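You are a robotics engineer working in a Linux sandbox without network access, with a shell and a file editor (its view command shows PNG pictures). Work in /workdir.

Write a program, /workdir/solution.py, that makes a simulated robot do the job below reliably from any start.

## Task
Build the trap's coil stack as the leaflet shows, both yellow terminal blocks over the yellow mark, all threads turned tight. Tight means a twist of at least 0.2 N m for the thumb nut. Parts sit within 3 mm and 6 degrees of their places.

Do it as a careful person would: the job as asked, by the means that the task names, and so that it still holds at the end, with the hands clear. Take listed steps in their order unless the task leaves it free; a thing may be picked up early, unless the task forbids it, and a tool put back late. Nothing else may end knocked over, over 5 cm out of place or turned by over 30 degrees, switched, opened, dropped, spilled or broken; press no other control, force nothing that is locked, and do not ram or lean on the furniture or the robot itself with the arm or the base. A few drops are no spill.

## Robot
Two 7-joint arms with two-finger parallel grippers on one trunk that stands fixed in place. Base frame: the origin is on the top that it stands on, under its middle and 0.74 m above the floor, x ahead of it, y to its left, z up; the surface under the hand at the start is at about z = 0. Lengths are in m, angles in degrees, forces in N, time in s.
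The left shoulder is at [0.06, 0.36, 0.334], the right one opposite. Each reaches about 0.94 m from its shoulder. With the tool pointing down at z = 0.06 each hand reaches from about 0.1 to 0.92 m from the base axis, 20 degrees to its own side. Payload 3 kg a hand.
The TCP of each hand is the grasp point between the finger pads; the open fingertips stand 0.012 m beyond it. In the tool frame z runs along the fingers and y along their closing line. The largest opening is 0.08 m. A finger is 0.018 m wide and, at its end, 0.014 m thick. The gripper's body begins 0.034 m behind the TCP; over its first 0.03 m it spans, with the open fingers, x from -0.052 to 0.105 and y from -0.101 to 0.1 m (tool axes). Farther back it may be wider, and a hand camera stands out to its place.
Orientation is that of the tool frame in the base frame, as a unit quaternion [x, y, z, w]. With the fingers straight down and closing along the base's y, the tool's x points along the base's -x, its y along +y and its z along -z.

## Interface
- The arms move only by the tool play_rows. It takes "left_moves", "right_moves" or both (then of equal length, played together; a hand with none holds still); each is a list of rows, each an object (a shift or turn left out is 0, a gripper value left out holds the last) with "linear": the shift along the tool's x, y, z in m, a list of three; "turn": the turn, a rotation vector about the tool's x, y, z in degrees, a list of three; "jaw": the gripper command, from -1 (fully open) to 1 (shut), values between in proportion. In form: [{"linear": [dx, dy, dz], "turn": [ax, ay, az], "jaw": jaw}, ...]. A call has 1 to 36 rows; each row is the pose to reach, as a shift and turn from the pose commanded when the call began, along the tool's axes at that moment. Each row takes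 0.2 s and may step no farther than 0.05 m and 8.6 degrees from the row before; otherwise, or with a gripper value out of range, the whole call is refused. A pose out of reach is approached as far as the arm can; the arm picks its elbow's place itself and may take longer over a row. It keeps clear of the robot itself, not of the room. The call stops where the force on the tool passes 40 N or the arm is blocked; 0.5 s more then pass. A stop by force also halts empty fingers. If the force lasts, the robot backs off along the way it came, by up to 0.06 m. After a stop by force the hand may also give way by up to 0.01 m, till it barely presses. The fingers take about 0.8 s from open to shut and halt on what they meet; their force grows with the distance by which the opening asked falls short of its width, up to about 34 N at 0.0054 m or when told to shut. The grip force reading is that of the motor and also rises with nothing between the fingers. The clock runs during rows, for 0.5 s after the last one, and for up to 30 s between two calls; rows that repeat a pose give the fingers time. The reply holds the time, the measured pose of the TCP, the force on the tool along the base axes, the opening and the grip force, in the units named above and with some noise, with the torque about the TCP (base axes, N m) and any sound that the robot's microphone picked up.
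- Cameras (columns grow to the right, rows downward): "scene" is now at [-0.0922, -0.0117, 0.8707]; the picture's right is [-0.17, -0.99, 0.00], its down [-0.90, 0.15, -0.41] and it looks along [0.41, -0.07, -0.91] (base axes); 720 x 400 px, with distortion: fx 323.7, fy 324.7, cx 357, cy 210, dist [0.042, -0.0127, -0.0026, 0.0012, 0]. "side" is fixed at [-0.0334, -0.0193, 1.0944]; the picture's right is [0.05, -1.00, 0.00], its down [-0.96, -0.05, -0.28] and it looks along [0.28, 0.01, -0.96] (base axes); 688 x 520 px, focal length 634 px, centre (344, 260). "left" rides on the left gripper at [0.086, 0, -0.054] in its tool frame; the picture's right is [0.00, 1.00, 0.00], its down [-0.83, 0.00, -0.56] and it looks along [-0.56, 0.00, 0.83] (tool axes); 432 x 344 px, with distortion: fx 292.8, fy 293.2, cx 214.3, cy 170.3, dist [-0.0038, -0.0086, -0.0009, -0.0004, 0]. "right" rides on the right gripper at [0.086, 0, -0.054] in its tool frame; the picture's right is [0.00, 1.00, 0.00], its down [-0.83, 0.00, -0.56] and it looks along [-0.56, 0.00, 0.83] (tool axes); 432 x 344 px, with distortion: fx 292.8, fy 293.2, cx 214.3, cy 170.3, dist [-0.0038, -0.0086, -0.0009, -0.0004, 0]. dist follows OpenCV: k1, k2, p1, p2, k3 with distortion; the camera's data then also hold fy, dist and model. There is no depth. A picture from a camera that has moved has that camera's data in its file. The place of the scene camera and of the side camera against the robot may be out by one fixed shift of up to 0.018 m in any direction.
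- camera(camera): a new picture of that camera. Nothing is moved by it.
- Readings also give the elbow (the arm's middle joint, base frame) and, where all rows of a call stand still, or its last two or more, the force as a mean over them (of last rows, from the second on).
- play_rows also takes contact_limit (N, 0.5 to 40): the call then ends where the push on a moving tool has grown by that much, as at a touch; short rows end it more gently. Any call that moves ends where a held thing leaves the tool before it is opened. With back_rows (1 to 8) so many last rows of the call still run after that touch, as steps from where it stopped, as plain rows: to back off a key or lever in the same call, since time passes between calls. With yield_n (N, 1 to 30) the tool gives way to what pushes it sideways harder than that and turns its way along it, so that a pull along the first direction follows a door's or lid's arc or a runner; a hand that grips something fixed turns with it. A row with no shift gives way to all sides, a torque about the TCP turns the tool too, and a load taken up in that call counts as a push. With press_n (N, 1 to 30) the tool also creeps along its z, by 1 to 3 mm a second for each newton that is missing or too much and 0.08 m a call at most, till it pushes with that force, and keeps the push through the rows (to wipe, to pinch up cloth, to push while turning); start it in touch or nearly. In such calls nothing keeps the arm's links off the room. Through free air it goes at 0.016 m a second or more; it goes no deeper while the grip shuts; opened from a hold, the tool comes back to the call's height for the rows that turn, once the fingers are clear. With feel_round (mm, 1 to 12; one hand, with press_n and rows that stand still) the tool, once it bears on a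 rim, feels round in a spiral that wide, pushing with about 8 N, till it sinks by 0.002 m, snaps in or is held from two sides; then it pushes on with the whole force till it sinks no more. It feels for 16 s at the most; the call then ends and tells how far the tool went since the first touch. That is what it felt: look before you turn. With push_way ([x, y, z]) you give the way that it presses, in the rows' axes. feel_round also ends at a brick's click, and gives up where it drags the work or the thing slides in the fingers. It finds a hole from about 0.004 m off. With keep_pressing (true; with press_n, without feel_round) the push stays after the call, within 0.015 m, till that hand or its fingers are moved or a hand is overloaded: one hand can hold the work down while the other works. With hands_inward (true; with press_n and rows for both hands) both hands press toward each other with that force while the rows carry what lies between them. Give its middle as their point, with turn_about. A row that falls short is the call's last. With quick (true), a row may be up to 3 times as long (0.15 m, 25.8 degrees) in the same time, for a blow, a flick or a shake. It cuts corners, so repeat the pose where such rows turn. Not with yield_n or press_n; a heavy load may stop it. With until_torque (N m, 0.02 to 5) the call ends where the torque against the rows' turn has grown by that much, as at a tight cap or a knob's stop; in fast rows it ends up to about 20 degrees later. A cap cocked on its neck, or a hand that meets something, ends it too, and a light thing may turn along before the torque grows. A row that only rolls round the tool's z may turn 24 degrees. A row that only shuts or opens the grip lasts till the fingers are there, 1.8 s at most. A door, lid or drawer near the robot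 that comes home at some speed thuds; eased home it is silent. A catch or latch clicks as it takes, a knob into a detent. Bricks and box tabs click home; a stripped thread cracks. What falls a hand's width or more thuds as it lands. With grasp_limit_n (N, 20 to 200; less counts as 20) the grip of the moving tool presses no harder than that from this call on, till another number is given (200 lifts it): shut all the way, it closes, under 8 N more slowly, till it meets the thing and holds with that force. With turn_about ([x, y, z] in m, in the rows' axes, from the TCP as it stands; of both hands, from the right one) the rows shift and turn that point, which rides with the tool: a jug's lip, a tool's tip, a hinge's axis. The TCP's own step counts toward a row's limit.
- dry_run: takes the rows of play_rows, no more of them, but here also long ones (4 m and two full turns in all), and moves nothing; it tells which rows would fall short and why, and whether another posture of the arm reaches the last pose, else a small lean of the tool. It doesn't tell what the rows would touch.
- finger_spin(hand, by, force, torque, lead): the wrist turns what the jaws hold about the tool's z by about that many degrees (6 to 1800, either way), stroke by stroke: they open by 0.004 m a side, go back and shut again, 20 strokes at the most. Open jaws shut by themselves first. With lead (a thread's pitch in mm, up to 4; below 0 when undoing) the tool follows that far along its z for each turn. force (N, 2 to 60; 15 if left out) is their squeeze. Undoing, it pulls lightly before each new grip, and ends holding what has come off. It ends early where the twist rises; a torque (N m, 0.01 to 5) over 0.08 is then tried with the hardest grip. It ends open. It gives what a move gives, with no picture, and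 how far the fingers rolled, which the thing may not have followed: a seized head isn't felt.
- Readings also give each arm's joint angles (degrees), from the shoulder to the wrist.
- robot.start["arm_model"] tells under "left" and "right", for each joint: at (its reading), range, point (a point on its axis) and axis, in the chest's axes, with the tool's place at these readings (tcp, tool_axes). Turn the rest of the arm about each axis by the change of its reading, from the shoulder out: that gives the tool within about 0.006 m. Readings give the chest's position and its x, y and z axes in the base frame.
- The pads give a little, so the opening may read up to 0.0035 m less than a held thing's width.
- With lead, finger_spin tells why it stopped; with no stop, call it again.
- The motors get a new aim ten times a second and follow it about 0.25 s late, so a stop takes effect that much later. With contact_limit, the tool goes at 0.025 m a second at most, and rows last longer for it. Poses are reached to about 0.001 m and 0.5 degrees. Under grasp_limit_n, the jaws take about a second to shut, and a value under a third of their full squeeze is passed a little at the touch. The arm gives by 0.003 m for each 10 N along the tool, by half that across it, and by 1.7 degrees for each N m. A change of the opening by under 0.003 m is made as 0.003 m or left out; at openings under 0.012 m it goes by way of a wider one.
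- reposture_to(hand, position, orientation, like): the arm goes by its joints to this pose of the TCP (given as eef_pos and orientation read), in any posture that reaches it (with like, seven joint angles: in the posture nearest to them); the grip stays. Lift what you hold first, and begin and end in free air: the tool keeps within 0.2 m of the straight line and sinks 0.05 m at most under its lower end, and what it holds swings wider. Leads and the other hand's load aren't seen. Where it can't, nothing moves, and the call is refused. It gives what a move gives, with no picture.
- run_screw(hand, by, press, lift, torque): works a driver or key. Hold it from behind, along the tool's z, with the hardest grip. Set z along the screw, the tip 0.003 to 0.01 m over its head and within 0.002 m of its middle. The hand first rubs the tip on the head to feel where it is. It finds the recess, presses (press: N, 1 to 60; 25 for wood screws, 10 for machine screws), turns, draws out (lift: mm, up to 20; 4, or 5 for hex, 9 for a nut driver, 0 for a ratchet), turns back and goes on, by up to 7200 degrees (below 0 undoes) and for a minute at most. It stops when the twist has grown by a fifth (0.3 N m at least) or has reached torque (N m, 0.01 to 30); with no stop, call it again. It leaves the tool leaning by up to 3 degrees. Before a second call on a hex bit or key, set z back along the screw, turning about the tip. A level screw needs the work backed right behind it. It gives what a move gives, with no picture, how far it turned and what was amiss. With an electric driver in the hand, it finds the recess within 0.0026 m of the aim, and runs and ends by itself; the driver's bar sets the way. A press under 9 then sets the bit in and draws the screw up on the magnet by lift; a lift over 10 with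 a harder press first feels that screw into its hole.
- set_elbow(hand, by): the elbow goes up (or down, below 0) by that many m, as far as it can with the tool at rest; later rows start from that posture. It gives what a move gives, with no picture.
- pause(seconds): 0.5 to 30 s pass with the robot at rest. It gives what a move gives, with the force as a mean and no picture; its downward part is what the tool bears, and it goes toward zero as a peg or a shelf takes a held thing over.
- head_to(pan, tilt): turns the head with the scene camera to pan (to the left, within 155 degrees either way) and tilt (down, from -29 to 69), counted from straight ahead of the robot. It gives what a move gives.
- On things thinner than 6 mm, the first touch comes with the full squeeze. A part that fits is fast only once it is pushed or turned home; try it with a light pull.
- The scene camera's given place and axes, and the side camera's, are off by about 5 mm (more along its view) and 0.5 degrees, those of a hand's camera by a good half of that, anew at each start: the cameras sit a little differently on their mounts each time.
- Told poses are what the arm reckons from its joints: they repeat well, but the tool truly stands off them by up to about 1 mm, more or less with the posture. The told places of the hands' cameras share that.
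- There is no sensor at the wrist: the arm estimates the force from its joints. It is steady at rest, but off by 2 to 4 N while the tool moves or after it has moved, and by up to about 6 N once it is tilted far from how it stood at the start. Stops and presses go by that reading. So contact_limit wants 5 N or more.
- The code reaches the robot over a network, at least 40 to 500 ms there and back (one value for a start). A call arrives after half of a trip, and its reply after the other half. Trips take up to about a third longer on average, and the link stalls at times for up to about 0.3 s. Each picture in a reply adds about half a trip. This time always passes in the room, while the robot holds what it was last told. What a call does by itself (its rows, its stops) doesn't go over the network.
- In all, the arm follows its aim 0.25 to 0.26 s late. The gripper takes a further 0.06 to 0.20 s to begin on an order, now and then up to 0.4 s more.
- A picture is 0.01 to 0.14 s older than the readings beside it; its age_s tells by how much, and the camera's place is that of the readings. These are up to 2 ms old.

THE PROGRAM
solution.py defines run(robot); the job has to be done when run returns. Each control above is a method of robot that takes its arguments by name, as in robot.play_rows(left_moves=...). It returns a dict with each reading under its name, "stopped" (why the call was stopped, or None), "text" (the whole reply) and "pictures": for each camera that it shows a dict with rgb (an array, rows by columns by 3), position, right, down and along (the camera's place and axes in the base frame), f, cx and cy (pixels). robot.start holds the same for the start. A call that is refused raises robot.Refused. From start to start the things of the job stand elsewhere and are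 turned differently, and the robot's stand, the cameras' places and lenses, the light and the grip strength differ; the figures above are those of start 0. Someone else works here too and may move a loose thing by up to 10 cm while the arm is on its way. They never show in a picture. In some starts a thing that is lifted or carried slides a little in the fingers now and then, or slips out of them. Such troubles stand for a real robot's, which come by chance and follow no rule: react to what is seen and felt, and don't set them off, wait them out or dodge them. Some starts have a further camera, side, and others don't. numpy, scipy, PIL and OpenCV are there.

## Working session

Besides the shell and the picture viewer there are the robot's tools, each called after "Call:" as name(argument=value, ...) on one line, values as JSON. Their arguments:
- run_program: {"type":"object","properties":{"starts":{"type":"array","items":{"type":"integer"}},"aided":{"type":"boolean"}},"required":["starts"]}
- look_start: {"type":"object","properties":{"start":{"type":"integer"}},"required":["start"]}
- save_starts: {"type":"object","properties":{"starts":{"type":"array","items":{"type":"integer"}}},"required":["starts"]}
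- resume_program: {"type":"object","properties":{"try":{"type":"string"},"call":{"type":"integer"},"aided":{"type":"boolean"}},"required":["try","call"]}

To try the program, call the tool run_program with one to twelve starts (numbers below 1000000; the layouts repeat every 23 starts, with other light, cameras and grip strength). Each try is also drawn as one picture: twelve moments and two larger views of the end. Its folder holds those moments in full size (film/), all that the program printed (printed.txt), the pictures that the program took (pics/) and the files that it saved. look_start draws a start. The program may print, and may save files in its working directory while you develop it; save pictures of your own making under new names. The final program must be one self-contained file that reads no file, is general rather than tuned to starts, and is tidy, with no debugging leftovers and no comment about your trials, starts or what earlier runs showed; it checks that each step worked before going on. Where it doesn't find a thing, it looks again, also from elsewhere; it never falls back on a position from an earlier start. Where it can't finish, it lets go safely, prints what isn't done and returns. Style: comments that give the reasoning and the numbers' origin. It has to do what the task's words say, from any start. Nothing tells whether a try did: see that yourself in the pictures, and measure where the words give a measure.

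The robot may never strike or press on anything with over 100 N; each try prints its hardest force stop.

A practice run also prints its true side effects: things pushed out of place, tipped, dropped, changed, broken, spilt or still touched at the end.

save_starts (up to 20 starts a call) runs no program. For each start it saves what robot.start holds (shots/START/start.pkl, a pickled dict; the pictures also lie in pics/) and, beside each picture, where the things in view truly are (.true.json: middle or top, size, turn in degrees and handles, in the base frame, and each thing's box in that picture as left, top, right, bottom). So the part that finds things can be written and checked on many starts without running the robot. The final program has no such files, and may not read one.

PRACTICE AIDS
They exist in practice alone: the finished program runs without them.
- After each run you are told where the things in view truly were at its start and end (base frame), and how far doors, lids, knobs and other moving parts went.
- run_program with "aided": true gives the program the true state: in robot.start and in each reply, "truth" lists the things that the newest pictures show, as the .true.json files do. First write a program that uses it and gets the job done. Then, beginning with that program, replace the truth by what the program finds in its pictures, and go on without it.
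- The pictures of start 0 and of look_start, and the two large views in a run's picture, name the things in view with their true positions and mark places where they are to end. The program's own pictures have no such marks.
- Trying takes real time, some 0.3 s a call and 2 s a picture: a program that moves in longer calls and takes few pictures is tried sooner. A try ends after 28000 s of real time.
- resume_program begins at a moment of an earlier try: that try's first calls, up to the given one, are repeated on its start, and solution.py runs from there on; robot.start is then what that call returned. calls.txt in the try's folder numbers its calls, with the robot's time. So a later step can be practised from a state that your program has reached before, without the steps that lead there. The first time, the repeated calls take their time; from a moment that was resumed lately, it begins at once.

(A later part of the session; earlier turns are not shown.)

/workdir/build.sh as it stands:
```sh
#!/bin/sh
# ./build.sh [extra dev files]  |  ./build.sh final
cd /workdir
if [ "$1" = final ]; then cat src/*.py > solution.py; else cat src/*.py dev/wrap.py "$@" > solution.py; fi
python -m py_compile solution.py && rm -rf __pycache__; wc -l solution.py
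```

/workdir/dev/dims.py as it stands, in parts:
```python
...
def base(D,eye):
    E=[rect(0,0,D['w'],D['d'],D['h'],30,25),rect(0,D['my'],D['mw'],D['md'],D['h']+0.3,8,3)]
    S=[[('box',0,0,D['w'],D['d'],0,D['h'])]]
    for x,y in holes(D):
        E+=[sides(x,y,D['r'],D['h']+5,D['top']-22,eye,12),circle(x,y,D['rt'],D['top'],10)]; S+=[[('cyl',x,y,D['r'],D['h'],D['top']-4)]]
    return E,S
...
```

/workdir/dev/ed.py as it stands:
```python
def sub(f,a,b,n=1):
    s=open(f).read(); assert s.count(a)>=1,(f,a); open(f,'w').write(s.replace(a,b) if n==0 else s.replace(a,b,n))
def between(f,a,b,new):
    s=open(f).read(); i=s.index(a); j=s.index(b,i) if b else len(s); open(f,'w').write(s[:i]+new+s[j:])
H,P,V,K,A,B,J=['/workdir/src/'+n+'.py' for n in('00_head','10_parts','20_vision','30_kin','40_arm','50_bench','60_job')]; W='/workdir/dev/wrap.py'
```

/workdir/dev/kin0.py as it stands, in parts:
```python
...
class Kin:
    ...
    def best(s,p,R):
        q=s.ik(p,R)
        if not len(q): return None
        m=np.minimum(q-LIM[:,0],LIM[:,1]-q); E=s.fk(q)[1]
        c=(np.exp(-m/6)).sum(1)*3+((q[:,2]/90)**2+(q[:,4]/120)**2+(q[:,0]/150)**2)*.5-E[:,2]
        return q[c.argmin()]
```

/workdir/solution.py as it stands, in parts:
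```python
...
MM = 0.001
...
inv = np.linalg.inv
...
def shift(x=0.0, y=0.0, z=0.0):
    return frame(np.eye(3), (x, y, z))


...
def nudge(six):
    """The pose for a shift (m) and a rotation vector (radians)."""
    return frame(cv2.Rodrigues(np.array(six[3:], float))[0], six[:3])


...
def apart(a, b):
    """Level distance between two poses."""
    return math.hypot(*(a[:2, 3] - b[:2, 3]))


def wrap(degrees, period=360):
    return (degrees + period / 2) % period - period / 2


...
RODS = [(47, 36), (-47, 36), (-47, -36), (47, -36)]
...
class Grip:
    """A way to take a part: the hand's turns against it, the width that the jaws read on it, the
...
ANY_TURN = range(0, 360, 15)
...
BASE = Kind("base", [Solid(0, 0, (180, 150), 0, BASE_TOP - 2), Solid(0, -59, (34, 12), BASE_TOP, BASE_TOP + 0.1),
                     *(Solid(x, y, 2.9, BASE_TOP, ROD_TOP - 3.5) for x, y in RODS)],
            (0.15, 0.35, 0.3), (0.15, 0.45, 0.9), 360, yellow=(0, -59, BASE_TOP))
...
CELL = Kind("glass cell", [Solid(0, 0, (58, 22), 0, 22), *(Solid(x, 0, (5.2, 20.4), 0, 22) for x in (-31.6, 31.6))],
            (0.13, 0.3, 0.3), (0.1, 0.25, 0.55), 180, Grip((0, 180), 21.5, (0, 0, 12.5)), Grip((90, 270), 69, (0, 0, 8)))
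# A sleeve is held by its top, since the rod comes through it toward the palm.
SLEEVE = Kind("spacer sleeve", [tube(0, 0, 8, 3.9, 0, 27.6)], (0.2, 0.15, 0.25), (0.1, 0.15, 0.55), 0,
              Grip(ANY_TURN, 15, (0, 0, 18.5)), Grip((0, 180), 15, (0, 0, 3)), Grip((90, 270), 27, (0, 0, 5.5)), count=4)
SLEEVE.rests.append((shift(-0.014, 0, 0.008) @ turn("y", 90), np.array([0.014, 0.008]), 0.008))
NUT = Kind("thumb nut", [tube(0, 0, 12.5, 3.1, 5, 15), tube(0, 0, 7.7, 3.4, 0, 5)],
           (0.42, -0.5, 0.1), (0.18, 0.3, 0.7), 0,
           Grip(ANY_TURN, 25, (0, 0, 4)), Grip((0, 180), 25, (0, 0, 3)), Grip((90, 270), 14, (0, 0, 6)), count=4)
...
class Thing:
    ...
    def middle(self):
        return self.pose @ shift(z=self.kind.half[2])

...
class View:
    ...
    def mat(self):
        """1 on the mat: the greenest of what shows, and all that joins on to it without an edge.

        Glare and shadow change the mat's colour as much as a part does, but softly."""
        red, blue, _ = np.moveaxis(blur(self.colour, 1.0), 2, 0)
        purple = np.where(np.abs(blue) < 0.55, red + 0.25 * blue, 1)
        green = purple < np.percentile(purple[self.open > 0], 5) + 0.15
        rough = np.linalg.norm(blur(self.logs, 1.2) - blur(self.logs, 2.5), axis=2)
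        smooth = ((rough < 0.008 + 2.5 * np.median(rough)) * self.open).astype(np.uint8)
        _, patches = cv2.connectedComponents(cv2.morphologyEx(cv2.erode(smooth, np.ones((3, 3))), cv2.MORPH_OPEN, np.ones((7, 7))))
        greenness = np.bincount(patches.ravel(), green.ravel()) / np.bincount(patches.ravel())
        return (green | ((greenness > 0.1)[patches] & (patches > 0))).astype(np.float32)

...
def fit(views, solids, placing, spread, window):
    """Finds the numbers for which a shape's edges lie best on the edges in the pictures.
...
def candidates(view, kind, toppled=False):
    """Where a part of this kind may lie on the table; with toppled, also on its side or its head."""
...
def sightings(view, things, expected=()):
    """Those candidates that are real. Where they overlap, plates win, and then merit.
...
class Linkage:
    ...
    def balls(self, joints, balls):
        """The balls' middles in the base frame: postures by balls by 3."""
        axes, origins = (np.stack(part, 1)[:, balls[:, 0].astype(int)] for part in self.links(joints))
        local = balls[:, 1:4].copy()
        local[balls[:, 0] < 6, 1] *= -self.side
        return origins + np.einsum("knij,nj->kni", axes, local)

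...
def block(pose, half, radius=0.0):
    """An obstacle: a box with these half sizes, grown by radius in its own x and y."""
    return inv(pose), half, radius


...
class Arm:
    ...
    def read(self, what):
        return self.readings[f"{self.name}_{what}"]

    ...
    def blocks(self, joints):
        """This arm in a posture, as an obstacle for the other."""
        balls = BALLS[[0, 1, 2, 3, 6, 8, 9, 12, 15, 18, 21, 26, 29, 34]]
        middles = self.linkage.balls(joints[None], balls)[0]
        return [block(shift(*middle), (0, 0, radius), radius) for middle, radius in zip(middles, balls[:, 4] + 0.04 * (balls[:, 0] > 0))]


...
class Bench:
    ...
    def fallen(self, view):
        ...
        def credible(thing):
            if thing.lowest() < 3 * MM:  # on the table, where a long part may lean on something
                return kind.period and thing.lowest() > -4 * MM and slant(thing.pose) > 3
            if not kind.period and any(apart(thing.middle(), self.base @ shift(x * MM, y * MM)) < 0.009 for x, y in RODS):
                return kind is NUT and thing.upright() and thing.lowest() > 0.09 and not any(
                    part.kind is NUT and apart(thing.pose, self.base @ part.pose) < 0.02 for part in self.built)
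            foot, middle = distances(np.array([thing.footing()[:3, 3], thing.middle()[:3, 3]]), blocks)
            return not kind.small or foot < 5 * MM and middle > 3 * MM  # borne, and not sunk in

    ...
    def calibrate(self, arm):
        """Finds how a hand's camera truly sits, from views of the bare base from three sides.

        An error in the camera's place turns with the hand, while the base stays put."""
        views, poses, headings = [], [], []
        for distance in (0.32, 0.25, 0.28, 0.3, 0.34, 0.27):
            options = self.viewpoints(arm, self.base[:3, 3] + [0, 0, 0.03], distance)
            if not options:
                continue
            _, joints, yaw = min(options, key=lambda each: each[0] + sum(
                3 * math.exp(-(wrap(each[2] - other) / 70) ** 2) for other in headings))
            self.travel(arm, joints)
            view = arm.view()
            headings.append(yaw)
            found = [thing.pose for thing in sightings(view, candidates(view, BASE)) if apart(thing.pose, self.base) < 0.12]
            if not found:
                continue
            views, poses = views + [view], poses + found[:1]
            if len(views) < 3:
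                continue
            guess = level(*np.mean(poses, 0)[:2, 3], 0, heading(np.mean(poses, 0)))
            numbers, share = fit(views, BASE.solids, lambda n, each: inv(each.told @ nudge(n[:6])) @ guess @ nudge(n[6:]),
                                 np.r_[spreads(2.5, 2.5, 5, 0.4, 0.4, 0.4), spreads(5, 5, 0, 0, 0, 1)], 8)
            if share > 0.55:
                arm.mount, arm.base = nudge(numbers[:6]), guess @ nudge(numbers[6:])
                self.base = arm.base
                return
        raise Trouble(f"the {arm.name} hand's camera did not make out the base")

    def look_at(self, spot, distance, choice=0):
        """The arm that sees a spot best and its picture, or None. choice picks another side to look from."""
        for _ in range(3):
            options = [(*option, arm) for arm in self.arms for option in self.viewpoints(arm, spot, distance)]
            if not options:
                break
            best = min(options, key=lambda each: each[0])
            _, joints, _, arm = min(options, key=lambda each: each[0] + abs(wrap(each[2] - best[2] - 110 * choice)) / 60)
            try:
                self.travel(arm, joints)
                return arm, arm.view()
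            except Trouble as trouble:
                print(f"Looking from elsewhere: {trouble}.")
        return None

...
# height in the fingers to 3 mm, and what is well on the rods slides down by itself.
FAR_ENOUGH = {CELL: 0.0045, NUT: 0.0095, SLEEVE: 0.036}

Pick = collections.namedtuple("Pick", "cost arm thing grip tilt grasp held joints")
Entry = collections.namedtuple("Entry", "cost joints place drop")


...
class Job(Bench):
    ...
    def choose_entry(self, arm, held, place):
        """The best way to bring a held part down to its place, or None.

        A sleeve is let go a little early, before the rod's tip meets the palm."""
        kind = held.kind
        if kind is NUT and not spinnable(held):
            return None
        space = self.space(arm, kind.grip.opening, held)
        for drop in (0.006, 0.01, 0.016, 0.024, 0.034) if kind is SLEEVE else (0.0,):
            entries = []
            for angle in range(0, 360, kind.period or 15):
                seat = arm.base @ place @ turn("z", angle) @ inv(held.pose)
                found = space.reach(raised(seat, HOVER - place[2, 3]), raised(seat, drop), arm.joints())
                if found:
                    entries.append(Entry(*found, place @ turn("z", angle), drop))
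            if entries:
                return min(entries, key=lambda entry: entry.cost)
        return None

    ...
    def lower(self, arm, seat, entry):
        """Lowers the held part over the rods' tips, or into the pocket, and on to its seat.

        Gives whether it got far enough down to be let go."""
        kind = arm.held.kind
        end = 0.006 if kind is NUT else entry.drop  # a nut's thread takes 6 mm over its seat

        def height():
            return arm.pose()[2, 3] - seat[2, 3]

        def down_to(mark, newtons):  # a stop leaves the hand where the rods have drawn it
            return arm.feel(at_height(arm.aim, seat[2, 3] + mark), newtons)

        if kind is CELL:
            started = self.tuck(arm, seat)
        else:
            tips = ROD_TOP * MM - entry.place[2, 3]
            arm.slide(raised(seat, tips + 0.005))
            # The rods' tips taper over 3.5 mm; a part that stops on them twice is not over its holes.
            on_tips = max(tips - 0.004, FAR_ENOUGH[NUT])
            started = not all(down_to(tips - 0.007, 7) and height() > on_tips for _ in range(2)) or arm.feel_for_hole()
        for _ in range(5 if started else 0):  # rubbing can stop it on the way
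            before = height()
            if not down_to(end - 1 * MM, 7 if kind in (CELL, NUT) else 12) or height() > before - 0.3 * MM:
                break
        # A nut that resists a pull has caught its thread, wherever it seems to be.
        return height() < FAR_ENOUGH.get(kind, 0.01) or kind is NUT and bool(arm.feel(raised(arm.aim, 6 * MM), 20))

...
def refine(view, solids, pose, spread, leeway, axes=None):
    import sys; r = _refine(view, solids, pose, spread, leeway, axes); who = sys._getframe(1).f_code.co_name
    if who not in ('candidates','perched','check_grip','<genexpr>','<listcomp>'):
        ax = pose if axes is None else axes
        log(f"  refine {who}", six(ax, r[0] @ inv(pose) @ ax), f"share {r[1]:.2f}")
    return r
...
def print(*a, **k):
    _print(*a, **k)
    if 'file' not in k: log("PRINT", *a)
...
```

```bash
cd /workdir; cp -r src src_025; cat > /tmp/e.py <<'EOF'
exec(open('/workdir/dev/ed.py').read())
sub(P,'''            (0.13, 0.3, 0.3), (0.1, 0.25, 0.55), 180, Grip((0, 180), 21.5, (0, 0, 12.5)), Grip((90, 270), 69, (0, 0, 8)))''',
'''            (0.13, 0.3, 0.3), (0.1, 0.25, 0.55), 180,
            Grip((0, 180), 21.5, (0, 0, 12.5)), Grip((90, 270), 69, (0, 0, 8)))''')
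sub(P,'''              Grip(ANY_TURN, 15, (0, 0, 18.5)), Grip((0, 180), 15, (0, 0, 3)), Grip((90, 270), 27, (0, 0, 5.5)), count=4)''',
'''              Grip(ANY_TURN, 15, (0, 0, 18.5)), Grip((0, 180), 15, (0, 0, 3)), Grip((90, 270), 27, (0, 0, 5.5)),
              count=4)''')
sub(V,'''        _, patches = cv2.connectedComponents(cv2.morphologyEx(cv2.erode(smooth, np.ones((3, 3))), cv2.MORPH_OPEN, np.ones((7, 7))))
''','''        smooth = cv2.morphologyEx(cv2.erode(smooth, np.ones((3, 3))), cv2.MORPH_OPEN, np.ones((7, 7)))
        _, patches = cv2.connectedComponents(smooth)
''')
sub(A,'''        """This arm in a posture, as an obstacle for the other."""
''','''        """This arm in a posture, as an obstacle for the other: a few of its balls, grown to close the gaps."""
''')
sub(A,'''        return [block(shift(*middle), (0, 0, radius), radius) for middle, radius in zip(middles, balls[:, 4] + 0.04 * (balls[:, 0] > 0))]''',
'''        radii = balls[:, 4] + 0.04 * (balls[:, 0] > 0)
        return [block(shift(*middle), (0, 0, radius), radius) for middle, radius in zip(middles, radii)]''')
sub(B,'''            if not kind.period and any(apart(thing.middle(), self.base @ shift(x * MM, y * MM)) < 0.009 for x, y in RODS):
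''','''            from_rod = min(apart(thing.middle(), self.base @ shift(x * MM, y * MM)) for x, y in RODS)
            if not kind.period and from_rod < 0.009:  # a rod's tip or a boss, unless it is a nut on a free rod
''')
sub(B,'''            found = [thing.pose for thing in sightings(view, candidates(view, BASE)) if apart(thing.pose, self.base) < 0.12]
''','''            found = [thing.pose for thing in sightings(view, candidates(view, BASE))
                     if apart(thing.pose, self.base) < 0.12]
''')
sub(B,'''            numbers, share = fit(views, BASE.solids, lambda n, each: inv(each.told @ nudge(n[:6])) @ guess @ nudge(n[6:]),
''','''            # Six numbers for the camera's mount, with the spread that is stated for it, and six for the base.
            numbers, share = fit(views, BASE.solids,
                                 lambda n, each: inv(each.told @ nudge(n[:6])) @ guess @ nudge(n[6:]),
''')
sub(B,'''            best = min(options, key=lambda each: each[0])
            _, joints, _, arm = min(options, key=lambda each: each[0] + abs(wrap(each[2] - best[2] - 110 * choice)) / 60)
''','''            side = min(options, key=lambda each: each[0])[2] + 110 * choice
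            _, joints, _, arm = min(options, key=lambda each: each[0] + abs(wrap(each[2] - side)) / 60)
''')
sub(J,'''FAR_ENOUGH = {CELL: 0.0045, NUT: 0.0095, SLEEVE: 0.036}
''','''FAR_ENOUGH = {CELL: 0.0045, NUT: 0.0095, SLEEVE: 0.036}
# How far short of its seat a part is brought. For a plate 2 mm, lest the fingertips spring down onto
# it as they open; for a sleeve the least that keeps the rod's tip off the palm.
DROPS = {CELL: [0], NUT: [0], SLEEVE: [0.006, 0.01, 0.016, 0.024, 0.034]}
''')
sub(J,'''        """The best way to bring a held part down to its place, or None.

        A sleeve is let go a little early, before the rod's tip meets the palm."""''','''        """The best way to bring a held part down to its place, or None."""''')
sub(J,'''for drop in (0.006, 0.01, 0.016, 0.024, 0.034) if kind is SLEEVE else (0.0,):''','''for drop in DROPS.get(kind, [0.002]):''')
sub(J,'''            if not down_to(end - 1 * MM, 7 if kind in (CELL, NUT) else 12) or height() > before - 0.3 * MM:
                break
''','''            stopped = down_to(end - 1 * MM, 7 if kind in (CELL, NUT) else 12)
            if not stopped or height() > before - 0.3 * MM or kind is SLEEVE and height() < FAR_ENOUGH[SLEEVE]:
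                break
''')
sub(W,"('candidates','perched','check_grip',","('fitted','candidates','perched','check_grip',")
EOF
python /tmp/e.py; awk 'length > 120 {print FILENAME": "FNR": "length}' src/*.py; ./build.sh final
cat > dev/unused.py <<'EOF'
import ast,re,collections
s=open('/workdir/solution.py').read(); t=ast.parse(s)
loads=collections.Counter(n.id for n in ast.walk(t) if isinstance(n,ast.Name) and isinstance(n.ctx,ast.Load))
attrs=collections.Counter(n.attr for n in ast.walk(t) if isinstance(n,ast.Attribute) and isinstance(n.ctx,ast.Load))
for n in ast.walk(t):
    if isinstance(n,(ast.FunctionDef,ast.ClassDef)) and not loads[n.name] and not attrs[n.name] and not n.name.startswith('__'): print('unused def',n.name)
    if isinstance(n,ast.Attribute) and isinstance(n.ctx,ast.Store) and not attrs[n.attr]: print('unused attr',n.attr)
    if isinstance(n,(ast.Import,ast.ImportFrom)):
        for a in n.names:
            if not loads[a.asname or a.name]: print('unused import',a.name)
    if isinstance(n,ast.FunctionDef):
        l={m.id for m in ast.walk(n) if isinstance(m,ast.Name) and isinstance(m.ctx,ast.Load)}
        st={m.id for m in ast.walk(n) if isinstance(m,ast.Name) and isinstance(m.ctx,ast.Store)}|{a.arg for a in n.args.args}
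        u=st-l-{'_','self'}
        if u: print('unused local',n.name,u)
for n in t.body:
    if isinstance(n,ast.Assign):
        for m in ast.walk(n.targets[0]):
            if isinstance(m,ast.Name) and not loads[m.id]: print('unused global',m.id)
EOF
python dev/unused.py; cd dev; timeout 500 python fake.py 3 2>&1 | tail -5
```

```text
1901 solution.py
unused import least_squares
unused def run
3 27s 40 views 24 views 24 red:r/5.2/3.5/d2 cra:l/2.9/1.6/d2 cel:r55s27/11.8RELAY sle:r/1.8/3.1/d6 sle:r/1.4/2.0/d6 sle:r/1.5/2.5/d6 sle:l/2.4/2.0/d6 blu:l/1.0/1.1/d2 pla:l/3.2/1.6/d2 nut:l/1.8/2.2 nut:r/2.6/2.9 nut:r/5.2/2.8 nut:r/7.4/5.2
```

```bash
cd /workdir; sed -i '/^from scipy.optimize import least_squares$/d' src/00_head.py; ./build.sh final; python dev/unused.py; grep -n "open(\|pickle\|log(\"" solution.py
```

```text
1900 solution.py
unused def run
```

Call:
run_program(starts=[233,242,244,249,250,251,252,230,235,237,239,246])

```text
start 233: the program ran to its end; ended at 1216 s after 328 calls; force stops 0; side effects: none; picture: runs/026_start233/film.png
truly, at the start (base frame, m): red coil middle [0.22, 0.214, 0.011], turned 135.0 degrees; blue coil middle [0.373, -0.353, 0.011], turned -23.0 degrees; cell cradle middle [0.43, 0.123, 0.008], turned 98.0 degrees; glass cell middle [0.068, 0.222, 0.011], turned 153.0 degrees; clamp plate middle [0.209, -0.295, 0.01], turned 72.0 degrees; spacer sleeve middle [0.341, 0.275, 0.014], turned 153.0 degrees; spacer sleeve middle [0.288, 0.077, 0.014], turned -115.0 degrees; spacer sleeve middle [0.147, -0.07, 0.014], turned 102.0 degrees; spacer sleeve middle [0.213, 0.078, 0.014], turned -124.0 degrees; thumb nut middle [0.493, -0.406, 0.008], turned 37.0 degrees; thumb nut middle [0.202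, -0.511, 0.008], turned 61.0 degrees; thumb nut middle [0.266, -0.457, 0.008], turned -122.0 degrees; thumb nut middle [0.432, -0.233, 0.008], turned 157.0 degrees; ruler middle [0.65, 0.35, 0.002], turned -86.0 degrees; leaflet middle [0.61, -0.107, 0.133], turned -88.0 degrees; tape measure middle [0.64, -0.63, 0.033], turned -70.0 degrees
truly, at the end (base frame, m): red coil middle [0.301, -0.1, 0.025], turned -90.0 degrees; blue coil middle [0.301, -0.1, 0.08], turned -90.0 degrees; cell cradle middle [0.3, -0.101, 0.044], turned 90.0 degrees; glass cell middle [0.301, -0.101, 0.052], turned 90.0 degrees; clamp plate middle [0.301, -0.1, 0.1], turned 90.0 degrees; spacer sleeve middle [0.336, -0.054, 0.055], turned 93.0 degrees; spacer sleeve middle [0.264, -0.147, 0.055], turned 171.0 degrees; spacer sleeve middle [0.336, -0.147, 0.055], turned 146.0 degrees; spacer sleeve middle [0.264, -0.053, 0.055], turned -139.0 degrees; thumb nut middle [0.264, -0.053, 0.103], turned 115.0 degrees; thumb nut middle [0.264, -0.147, 0.103], turned 154.0 degrees; thumb nut middle [0.336, -0.053, 0.103], turned 51.0 degrees; thumb nut middle [0.336, -0.147, 0.103], turned 121.0 degrees
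Trying again: the glass cell is not where it was.
The stack is built and its four nuts are tight.

start 242: the program ran to its end; ended at 1213 s after 339 calls; force stops 0; side effects: none; picture: runs/026_start242/film.png
truly, at the start (base frame, m): red coil middle [0.468, 0.365, 0.011], turned -57.0 degrees; blue coil middle [0.21, -0.167, 0.011], turned -106.0 degrees; cell cradle middle [0.652, 0.249, 0.008], turned 65.0 degrees; glass cell middle [0.55, 0.649, 0.011], turned 65.0 degrees; clamp plate middle [-0.107, -0.097, 0.01], turned 121.0 degrees; spacer sleeve middle [0.504, 0.128, 0.014], turned -57.0 degrees; spacer sleeve middle [0.51, 0.522, 0.014], turned -20.0 degrees; spacer sleeve middle [0.591, 0.401, 0.014], turned 24.0 degrees; spacer sleeve middle [0.69, 0.395, 0.014], turned -77.0 degrees; thumb nut middle [0.42, 0.035, 0.008], turned -76.0 degrees; thumb nut middle [0.128, -0.102, 0.008], turned -93.0 degrees; thumb nut middle [0.008, 0.163, 0.008], turned 44.0 degrees; thumb nut middle [0.179, 0.232, 0.008], turned -93.0 degrees; leaflet middle [0.493, -0.156, 0.133], turned -136.0 degrees
truly, at the end (base frame, m): red coil middle [0.354, 0.142, 0.025], turned -135.0 degrees; blue coil middle [0.353, 0.142, 0.08], turned -135.0 degrees; cell cradle middle [0.353, 0.141, 0.044], turned 45.0 degrees; glass cell middle [0.353, 0.141, 0.052], turned 44.0 degrees; clamp plate middle [0.353, 0.141, 0.1], turned 45.0 degrees; spacer sleeve middle [0.362, 0.2, 0.055], turned -38.0 degrees; spacer sleeve middle [0.346, 0.083, 0.055], turned -52.0 degrees; spacer sleeve middle [0.412, 0.149, 0.055], turned -20.0 degrees; spacer sleeve middle [0.295, 0.134, 0.055], turned -106.0 degrees; thumb nut middle [0.346, 0.083,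 0.103], turned -127.0 degrees; thumb nut middle [0.412, 0.149, 0.103], turned -106.0 degrees; thumb nut middle [0.295, 0.134, 0.103], turned 61.0 degrees; thumb nut middle [0.361, 0.2, 0.103], turned -139.0 degrees
Trying again: the fingers met something over the red coil.
Trying again: the red coil is not where it was.
Trying again: the glass cell cannot go on as it is held.
Trying again: the glass cell cannot go on as it is held.
The stack is built and its four nuts are tight.

start 244: the program ran to its end; ended at 1078 s after 289 calls; force stops 0; side effects: none; picture: runs/026_start244/film.png
truly, at the start (base frame, m): red coil middle [0.138, 0.167, 0.011], turned 170.0 degrees; blue coil middle [0.468, -0.22, 0.011], turned -83.0 degrees; cell cradle middle [0.39, 0.23, 0.008], turned -84.0 degrees; glass cell middle [0.416, 0.47, 0.011], turned 39.0 degrees; clamp plate middle [0.181, -0.083, 0.01], turned 173.0 degrees; spacer sleeve middle [0.334, 0.467, 0.014], turned 120.0 degrees; spacer sleeve middle [0.234, 0.238, 0.014], turned 177.0 degrees; spacer sleeve middle [0.231, 0.068, 0.014], turned -3.0 degrees; spacer sleeve middle [0.288, 0.235, 0.014], turned 85.0 degrees; thumb nut middle [0.307, -0.329, 0.008], turned 124.0 degrees; thumb nut middle [0.478, -0.031, 0.008], turned 29.0 degrees; thumb nut middle [0.415, -0.091, 0.008], turned 116.0 degrees; thumb nut middle [0.245, -0.324, 0.008], turned -24.0 degrees; leaflet middle [0.657, 0.114, 0.133], turned -89.0 degrees; ruler middle [0.7, 0.5, 0.002], turned -86.0 degrees
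truly, at the end (base frame, m): red coil middle [0.351, 0.049, 0.025], turned -90.0 degrees; blue coil middle [0.35, 0.05, 0.08], turned -90.0 degrees; cell cradle middle [0.35, 0.049, 0.044], turned -90.0 degrees; glass cell middle [0.35, 0.05, 0.052], turned -90.0 degrees; clamp plate middle [0.35, 0.05, 0.1], turned -90.0 degrees; spacer sleeve middle [0.314, 0.003, 0.055], turned -31.0 degrees; spacer sleeve middle [0.386, 0.097, 0.055], turned 132.0 degrees; spacer sleeve middle [0.313, 0.097, 0.055], turned 12.0 degrees; spacer sleeve middle [0.386, 0.004, 0.055], turned 70.0 degrees; thumb nut middle [0.386, 0.097, 0.103], turned -164.0 degrees; thumb nut middle [0.314, 0.097, 0.103], turned -1.0 degrees; thumb nut middle [0.386, 0.003, 0.103], turned 96.0 degrees; thumb nut middle [0.314, 0.003, 0.103], turned -28.0 degrees
Trying again: the cell cradle slipped out of the fingers.
The stack is built and its four nuts are tight.

start 249: the program ran to its end; ended at 1204 s after 314 calls; force stops 1, the hardest at 40 N; side effects: none; picture: runs/026_start249/film.png
truly, at the start (base frame, m): red coil middle [0.116, 0.176, 0.011], turned -7.0 degrees; blue coil middle [0.351, -0.205, 0.011], turned -108.0 degrees; cell cradle middle [0.416, 0.174, 0.008], turned -97.0 degrees; glass cell middle [0.381, 0.304, 0.011], turned -46.0 degrees; clamp plate middle [0.138, -0.062, 0.01], turned -103.0 degrees; spacer sleeve middle [0.26, 0.234, 0.014], turned 18.0 degrees; spacer sleeve middle [0.291, 0.305, 0.014], turned -74.0 degrees; spacer sleeve middle [0.333, 0.161, 0.014], turned -85.0 degrees; thumb nut middle [0.014, -0.103, 0.008], turned -81.0 degrees; thumb nut middle [0.4, -0.33, 0.008], turned -160.0 degrees; thumb nut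 middle [0.23, -0.398, 0.008], turned 58.0 degrees; thumb nut middle [0.486, -0.292, 0.008], turned 179.0 degrees; leaflet middle [0.597, -0.016, 0.133], turned -91.0 degrees; ruler middle [0.65, 0.45, 0.002], turned -86.0 degrees
truly, at the end (base frame, m): red coil middle [0.299, 0.001, 0.025], turned -90.0 degrees; blue coil middle [0.3, 0.001, 0.08], turned -90.0 degrees; cell cradle middle [0.3, 0.001, 0.044], turned -89.0 degrees; glass cell middle [0.3, 0.001, 0.052], turned -89.0 degrees; clamp plate middle [0.301, 0.001, 0.1], turned -90.0 degrees; spacer sleeve middle [0.336, 0.048, 0.055], turned -10.0 degrees; spacer sleeve middle [0.264, 0.047, 0.055], turned -131.0 degrees; spacer sleeve middle [0.264, -0.047, 0.055], turned -158.0 degrees; spacer sleeve middle [0.336, -0.046, 0.055], turned -66.0 degrees; thumb nut middle [0.336, 0.047, 0.103], turned -54.0 degrees; thumb nut middle [0.336, -0.047, 0.103], turned 120.0 degrees; thumb nut middle [0.264, -0.047, 0.103], turned 15.0 degrees; thumb nut middle [0.264, 0.047, 0.103], turned -166.0 degrees
Trying again: the jaws shut to 0 mm, which is not a glass cell.
The stack is built and its four nuts are tight.

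start 250: the program ran to its end; ended at 1043 s after 304 calls; force stops 0; side effects: none; picture: runs/026_start250/film.png
truly, at the start (base frame, m): red coil middle [0.152, 0.059, 0.011], turned -12.0 degrees; blue coil middle [0.411, -0.296, 0.011], turned -98.0 degrees; cell cradle middle [0.577, 0.27, 0.008], turned -64.0 degrees; glass cell middle [0.369, 0.113, 0.011], turned -69.0 degrees; clamp plate middle [0.132, -0.153, 0.01], turned 37.0 degrees; spacer sleeve middle [0.322, 0.179, 0.014], turned -135.0 degrees; spacer sleeve middle [0.447, 0.366, 0.014], turned 31.0 degrees; spacer sleeve middle [0.185, 0.184, 0.014], turned -115.0 degrees; spacer sleeve middle [0.45, 0.269, 0.014], turned -137.0 degrees; thumb nut middle [0.287, -0.436, 0.008], turned -72.0 degrees; thumb nut middle [0.495, -0.54, 0.008], turned -8.0 degrees; thumb nut middle [0.436, -0.446, 0.008], turned 41.0 degrees; thumb nut middle [0.26, -0.561, 0.008], turned -66.0 degrees; leaflet middle [0.6, -0.138, 0.133], turned -89.0 degrees
truly, at the end (base frame, m): red coil middle [0.35, -0.051, 0.025], turned -90.0 degrees; blue coil middle [0.349, -0.049, 0.08], turned -90.0 degrees; cell cradle middle [0.349, -0.051, 0.044], turned -90.0 degrees; glass cell middle [0.35, -0.051, 0.052], turned -90.0 degrees; clamp plate middle [0.349, -0.051, 0.1], turned 90.0 degrees; spacer sleeve middle [0.314, -0.003, 0.055], turned -148.0 degrees; spacer sleeve middle [0.386, -0.003, 0.055], turned 7.0 degrees; spacer sleeve middle [0.314, -0.097, 0.055], turned -173.0 degrees; spacer sleeve middle [0.386, -0.097, 0.055], turned 119.0 degrees; thumb nut middle [0.386, -0.003, 0.103], turned 125.0 degrees; thumb nut middle [0.386, -0.097, 0.103], turned 83.0 degrees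; thumb nut middle [0.314, -0.003, 0.103], turned 154.0 degrees; thumb nut middle [0.314, -0.097, 0.103], turned 15.0 degrees
The stack is built and its four nuts are tight.

start 251: the program ran to its end; ended at 1148 s after 288 calls; force stops 0; side effects: none; picture: runs/026_start251/film.png
truly, at the start (base frame, m): red coil middle [0.305, 0.352, 0.011], turned 76.0 degrees; blue coil middle [0.164, 0.163, 0.011], turned 138.0 degrees; cell cradle middle [0.581, 0.437, 0.008], turned 127.0 degrees; glass cell middle [0.401, 0.661, 0.011], turned 18.0 degrees; clamp plate middle [0.281, -0.019, 0.01], turned -79.0 degrees; spacer sleeve middle [0.427, 0.525, 0.014], turned -91.0 degrees; spacer sleeve middle [0.449, 0.264, 0.014], turned -92.0 degrees; spacer sleeve middle [0.394, 0.38, 0.014], turned 1.0 degrees; spacer sleeve middle [0.248, 0.527, 0.014], turned 158.0 degrees; thumb nut middle [0.223, -0.24, 0.008], turned 158.0 degrees; thumb nut middle [0.498, -0.202, 0.008], turned 124.0 degrees; thumb nut middle [0.294, -0.256, 0.008], turned 0.0 degrees; thumb nut middle [0.239, -0.137, 0.008], turned 135.0 degrees; leaflet middle [0.612, 0.088, 0.133], turned -90.0 degrees
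truly, at the end (base frame, m): red coil middle [0.35, 0.15, 0.025], turned -90.0 degrees; blue coil middle [0.35, 0.15, 0.08], turned -90.0 degrees; cell cradle middle [0.351, 0.149, 0.044], turned 90.0 degrees; glass cell middle [0.351, 0.15, 0.052], turned -90.0 degrees; clamp plate middle [0.35, 0.15, 0.1], turned -90.0 degrees; spacer sleeve middle [0.385, 0.197, 0.055], turned 172.0 degrees; spacer sleeve middle [0.386, 0.103, 0.055], turned -168.0 degrees; spacer sleeve middle [0.314, 0.197, 0.055], turned -128.0 degrees; spacer sleeve middle [0.314, 0.103, 0.055], turned 112.0 degrees; thumb nut middle [0.314, 0.103, 0.103], turned 137.0 degrees; thumb nut middle [0.386, 0.103, 0.103], turned 134.0 degrees; thumb nut middle [0.314, 0.197, 0.103], turned 108.0 degrees; thumb nut middle [0.386, 0.197, 0.103], turned 47.0 degrees
The stack is built and its four nuts are tight.

start 252: the program ran to its end; ended at 1249 s after 316 calls; force stops 0; side effects: none; picture: runs/026_start252/film.png
truly, at the start (base frame, m): red coil middle [0.224, 0.627, 0.011], turned -102.0 degrees; blue coil middle [0.451, -0.245, 0.011], turned 58.0 degrees; cell cradle middle [0.344, 0.368, 0.008], turned 15.0 degrees; glass cell middle [0.473, 0.501, 0.011], turned -88.0 degrees; clamp plate middle [0.138, 0.045, 0.01], turned -78.0 degrees; spacer sleeve middle [0.315, 0.523, 0.014], turned -148.0 degrees; spacer sleeve middle [0.36, 0.467, 0.014], turned 167.0 degrees; spacer sleeve middle [0.467, 0.182, 0.014], turned 62.0 degrees; spacer sleeve middle [0.196, 0.24, 0.014], turned 51.0 degrees; thumb nut middle [0.471, -0.028, 0.008], turned 177.0 degrees; thumb nut middle [0.101, -0.164, 0.008], turned 86.0 degrees; thumb nut middle [0.382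, -0.054, 0.008], turned -44.0 degrees; thumb nut middle [0.366, 0.015, 0.008], turned 46.0 degrees; leaflet middle [0.642, 0.068, 0.133], turned -93.0 degrees
truly, at the end (base frame, m): red coil middle [0.35, 0.15, 0.025], turned -90.0 degrees; blue coil middle [0.35, 0.15, 0.08], turned -89.0 degrees; cell cradle middle [0.349, 0.149, 0.044], turned 90.0 degrees; glass cell middle [0.349, 0.15, 0.052], turned 89.0 degrees; clamp plate middle [0.351, 0.15, 0.1], turned -90.0 degrees; spacer sleeve middle [0.313, 0.103, 0.055], turned 128.0 degrees; spacer sleeve middle [0.314, 0.197, 0.055], turned 129.0 degrees; spacer sleeve middle [0.387, 0.103, 0.055], turned 61.0 degrees; spacer sleeve middle [0.386, 0.197, 0.055], turned 7.0 degrees; thumb nut middle [0.314, 0.197, 0.103], turned -91.0 degrees; thumb nut middle [0.314, 0.103, 0.103], turned 164.0 degrees; thumb nut middle [0.386, 0.103, 0.103], turned -80.0 degrees; thumb nut middle [0.386, 0.197, 0.103], turned -20.0 degrees
Trying again: the jaws shut to 0 mm, which is not a blue coil.
The stack is built and its four nuts are tight.

start 230: the program ran to its end; ended at 1246 s after 360 calls; force stops 0; side effects: none; picture: runs/026_start230/film.png
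truly, at the start (base frame, m): red coil middle [0.19, 0.079, 0.011], turned 177.0 degrees; blue coil middle [0.46, -0.211, 0.011], turned -102.0 degrees; cell cradle middle [0.396, 0.139, 0.008], turned -87.0 degrees; glass cell middle [0.329, 0.37, 0.011], turned 140.0 degrees; clamp plate middle [0.18, -0.159, 0.01], turned -74.0 degrees; spacer sleeve middle [0.113, 0.217, 0.014], turned 60.0 degrees; spacer sleeve middle [0.184, 0.161, 0.014], turned -23.0 degrees; spacer sleeve middle [0.452, 0.248, 0.014], turned -130.0 degrees; spacer sleeve middle [0.247, 0.258, 0.014], turned -50.0 degrees; thumb nut middle [0.361, -0.48, 0.008], turned -22.0 degrees; thumb nut middle [0.318, -0.237, 0.008], turned 8.0 degrees; thumb nut middle [0.503, -0.369, 0.008], turned -6.0 degrees; thumb nut middle [0.372, -0.331, 0.008], turned 15.0 degrees; leaflet middle [0.661, -0.055, 0.133], turned -89.0 degrees; ruler middle [0.7, 0.4, 0.002], turned -86.0 degrees
truly, at the end (base frame, m): red coil middle [0.35, -0.05, 0.025], turned -90.0 degrees; blue coil middle [0.35, -0.05, 0.08], turned -90.0 degrees; cell cradle middle [0.351, -0.049, 0.044], turned -90.0 degrees; glass cell middle [0.351, -0.049, 0.052], turned 90.0 degrees; clamp plate middle [0.351, -0.05, 0.1], turned -90.0 degrees; spacer sleeve middle [0.314, -0.097, 0.055], turned 136.0 degrees; spacer sleeve middle [0.386, -0.097, 0.055], turned -81.0 degrees; spacer sleeve middle [0.314, -0.003, 0.055], turned -143.0 degrees; spacer sleeve middle [0.386, -0.003, 0.055], turned -111.0 degrees; thumb nut middle [0.386, -0.003, 0.103], turned 61.0 degrees; thumb nut middle [0.386, -0.097, 0.103], turned -33.0 degrees; thumb nut middle [0.314, -0.003, 0.103], turned 91.0 degrees; thumb nut middle [0.314,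 -0.097, 0.103], turned -167.0 degrees
Trying again: the red coil slipped out of the fingers.
Trying again: the thumb nut slipped out of the fingers.
Trying again: the thumb nut is not where it was.
Trying again: the jaws shut to 0 mm, which is not a thumb nut.
The stack is built and its four nuts are tight.

start 235: the program ran to its end; ended at 1078 s after 290 calls; force stops 0; side effects: none; picture: runs/026_start235/film.png
truly, at the start (base frame, m): red coil middle [0.137, 0.026, 0.011], turned 108.0 degrees; blue coil middle [0.538, -0.402, 0.011], turned -103.0 degrees; cell cradle middle [0.465, 0.184, 0.008], turned -178.0 degrees; glass cell middle [0.235, 0.217, 0.011], turned 160.0 degrees; clamp plate middle [0.439, -0.233, 0.01], turned 120.0 degrees; spacer sleeve middle [0.334, 0.215, 0.014], turned 97.0 degrees; spacer sleeve middle [0.32, 0.303, 0.014], turned 124.0 degrees; spacer sleeve middle [0.164, 0.297, 0.014], turned -178.0 degrees; spacer sleeve middle [0.552, 0.357, 0.014], turned 55.0 degrees; thumb nut middle [0.127, -0.127, 0.008], turned 95.0 degrees; thumb nut middle [0.223, -0.092, 0.008], turned -128.0 degrees; thumb nut middle [0.24, -0.502, 0.008], turned 4.0 degrees; thumb nut middle [0.328, -0.37, 0.008], turned -134.0 degrees; leaflet middle [0.658, -0.004, 0.133], turned -88.0 degrees; ruler middle [0.7, 0.4, 0.002], turned -86.0 degrees
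truly, at the end (base frame, m): red coil middle [0.349, -0.05, 0.025], turned -90.0 degrees; blue coil middle [0.35, -0.05, 0.08], turned -90.0 degrees; cell cradle middle [0.351, -0.049, 0.044], turned -90.0 degrees; glass cell middle [0.351, -0.049, 0.052], turned 90.0 degrees; clamp plate middle [0.35, -0.049, 0.1], turned 90.0 degrees; spacer sleeve middle [0.386, -0.097, 0.055], turned 52.0 degrees; spacer sleeve middle [0.386, -0.003, 0.055], turned 110.0 degrees; spacer sleeve middle [0.314, -0.096, 0.055], turned -86.0 degrees; spacer sleeve middle [0.314, -0.003, 0.055], turned -79.0 degrees; thumb nut middle [0.314, -0.003, 0.103], turned 84.0 degrees; thumb nut middle [0.386, -0.003, 0.103], turned -113.0 degrees; thumb nut middle [0.314, -0.097, 0.103], turned -127.0 degrees; thumb nut middle [0.386, -0.097, 0.103], turned -96.0 degrees
Trying again: the spacer sleeve needs another grip.
Trying again: the spacer sleeve needs another grip.
The stack is built and its four nuts are tight.

start 237: the program ran to its end; ended at 1206 s after 333 calls; force stops 0; side effects: none; picture: runs/026_start237/film.png
truly, at the start (base frame, m): red coil middle [0.174, -0.062, 0.011], turned -150.0 degrees; blue coil middle [0.466, -0.512, 0.011], turned 137.0 degrees; cell cradle middle [0.433, 0.047, 0.008], turned -130.0 degrees; glass cell middle [0.145, 0.151, 0.011], turned -74.0 degrees; clamp plate middle [0.304, -0.334, 0.01], turned 27.0 degrees; spacer sleeve middle [0.247, 0.072, 0.014], turned -36.0 degrees; spacer sleeve middle [0.485, 0.268, 0.014], turned -126.0 degrees; spacer sleeve middle [0.266, 0.215, 0.014], turned 113.0 degrees; spacer sleeve middle [0.189, 0.263, 0.014], turned 142.0 degrees; thumb nut middle [0.301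, -0.636, 0.008], turned -139.0 degrees; thumb nut middle [0.193, -0.269, 0.008], turned -6.0 degrees; thumb nut middle [0.188, -0.571, 0.008], turned -171.0 degrees; leaflet middle [0.634, -0.2, 0.133], turned -86.0 degrees
truly, at the end (base frame, m): red coil middle [0.35, -0.15, 0.025], turned -90.0 degrees; blue coil middle [0.35, -0.15, 0.08], turned -90.0 degrees; cell cradle middle [0.35, -0.149, 0.044], turned 90.0 degrees; glass cell middle [0.35, -0.149, 0.052], turned -89.0 degrees; clamp plate middle [0.351, -0.149, 0.1], turned 90.0 degrees; spacer sleeve middle [0.386, -0.103, 0.055], turned -37.0 degrees; spacer sleeve middle [0.386, -0.197, 0.055], turned -113.0 degrees; spacer sleeve middle [0.314, -0.103, 0.055], turned 82.0 degrees; spacer sleeve middle [0.313, -0.197, 0.055], turned -128.0 degrees; thumb nut middle [0.386, -0.197, 0.103], turned 4.0 degrees; thumb nut middle [0.314, -0.103, 0.103], turned 47.0 degrees; thumb nut middle [0.386, -0.103, 0.103], turned 116.0 degrees; thumb nut middle [0.314, -0.197, 0.103], turned 138.0 degrees
Trying again: the jaws shut to 0 mm, which is not a red coil.
The stack is built and its four nuts are tight.

start 239: the program ran to its end; ended at 1193 s after 340 calls; force stops 0; side effects: none; picture: runs/026_start239/film.png
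truly, at the start (base frame, m): red coil middle [0.132, 0.184, 0.011], turned -135.0 degrees; blue coil middle [0.439, -0.205, 0.011], turned 120.0 degrees; cell cradle middle [0.305, 0.669, 0.008], turned 123.0 degrees; glass cell middle [0.342, 0.431, 0.011], turned -149.0 degrees; clamp plate middle [0.335, -0.056, 0.01], turned 176.0 degrees; spacer sleeve middle [0.501, 0.473, 0.014], turned -147.0 degrees; spacer sleeve middle [0.412, 0.449, 0.014], turned -35.0 degrees; spacer sleeve middle [0.467, 0.408, 0.014], turned -42.0 degrees; thumb nut middle [0.437, -0.057, 0.008], turned 115.0 degrees; thumb nut middle [0.224, 0.017, 0.008], turned 176.0 degrees; thumb nut middle [0.475, 0.067, 0.008], turned -2.0 degrees; thumb nut middle [0.311, -0.154, 0.008], turned 141.0 degrees; leaflet middle [0.654, 0.166, 0.133], turned -91.0 degrees; ruler middle [0.7, 0.6, 0.002], turned -86.0 degrees
truly, at the end (base frame, m): red coil middle [0.351, 0.15, 0.025], turned -90.0 degrees; blue coil middle [0.349, 0.151, 0.08], turned -90.0 degrees; cell cradle middle [0.351, 0.15, 0.044], turned -90.0 degrees; glass cell middle [0.351, 0.15, 0.052], turned 91.0 degrees; clamp plate middle [0.349, 0.15, 0.1], turned -90.0 degrees; spacer sleeve middle [0.386, 0.103, 0.055], turned 123.0 degrees; spacer sleeve middle [0.314, 0.198, 0.055], turned 160.0 degrees; spacer sleeve middle [0.385, 0.197, 0.055], turned -114.0 degrees; thumb nut middle [0.386, 0.103, 0.103], turned 91.0 degrees; thumb nut middle [0.314, 0.197, 0.103], turned -135.0 degrees; thumb nut middle [0.386, 0.197, 0.103], turned -113.0 degrees; thumb nut middle [0.314, 0.103, 0.103], turned 92.0 degrees
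truly, parts that move: stapler arm turns from 0 (shut) to 9 (open) degrees: -0 at the start, -0 to -0 on the way, -0 at the end
Trying again: the spacer sleeve is not where it was.
Trying again: the thumb nut slipped out of the fingers.
Trying again: the thumb nut slipped out of the fingers.
The stack is built and its four nuts are tight.

start 246: the program ran to its end; ended at 1403 s after 467 calls; force stops 0; side effects: none; picture: runs/026_start246/film.png
truly, at the start (base frame, m): red coil middle [0.132, -0.164, 0.011], turned 138.0 degrees; blue coil middle [0.196, -0.464, 0.011], turned -33.0 degrees; cell cradle middle [0.413, 0.04, 0.008], turned 127.0 degrees; glass cell middle [0.165, 0.257, 0.011], turned -20.0 degrees; clamp plate middle [0.459, -0.566, 0.01], turned 146.0 degrees; spacer sleeve middle [0.486, 0.27, 0.014], turned -132.0 degrees; spacer sleeve middle [0.241, 0.362, 0.014], turned 56.0 degrees; spacer sleeve middle [0.278, 0.04, 0.014], turned 83.0 degrees; spacer sleeve middle [0.207, -0.007, 0.014], turned -132.0 degrees; thumb nut middle [0.284, -0.289, 0.008], turned -68.0 degrees; thumb nut middle [0.225, -0.586, 0.008], turned 44.0 degrees; thumb nut middle [0.482, -0.419, 0.008], turned 80.0 degrees; thumb nut middle [0.334, -0.349, 0.008], turned -128.0 degrees; leaflet middle [0.61, -0.092, 0.133], turned -91.0 degrees; ruler middle [0.7, 0.3, 0.002], turned -86.0 degrees
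truly, at the end (base frame, m): red coil middle [0.35, -0.15, 0.025], turned -90.0 degrees; blue coil middle [0.351, -0.151, 0.08], turned -90.0 degrees; cell cradle middle [0.351, -0.149, 0.044], turned 90.0 degrees; glass cell middle [0.351, -0.149, 0.052], turned -90.0 degrees; clamp plate middle [0.351, -0.15, 0.1], turned -90.0 degrees; spacer sleeve middle [0.387, -0.102, 0.055], turned -161.0 degrees; spacer sleeve middle [0.315, -0.197, 0.055], turned 116.0 degrees; spacer sleeve middle [0.386, -0.197, 0.055], turned 39.0 degrees; spacer sleeve middle [0.314, -0.102, 0.055], turned -118.0 degrees; thumb nut middle [0.386, -0.103, 0.103], turned 31.0 degrees; thumb nut middle [0.314, -0.197, 0.103], turned 147.0 degrees; thumb nut middle [0.386, -0.197, 0.103], turned 90.0 degrees; thumb nut middle [0.314, -0.103, 0.103], turned -168.0 degrees
Trying again: the spacer sleeve is not where it was.
Trying again: the spacer sleeve is not where it was.
Looking from elsewhere: no way was found for the left arm.
Trying again: the blue coil is not where it was.
Trying again: no way was found for the right arm.
Trying again: no way was found for the right arm.
Trying again: the fingers met something over the blue coil.
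The stack is built and its four nuts are tight.
```

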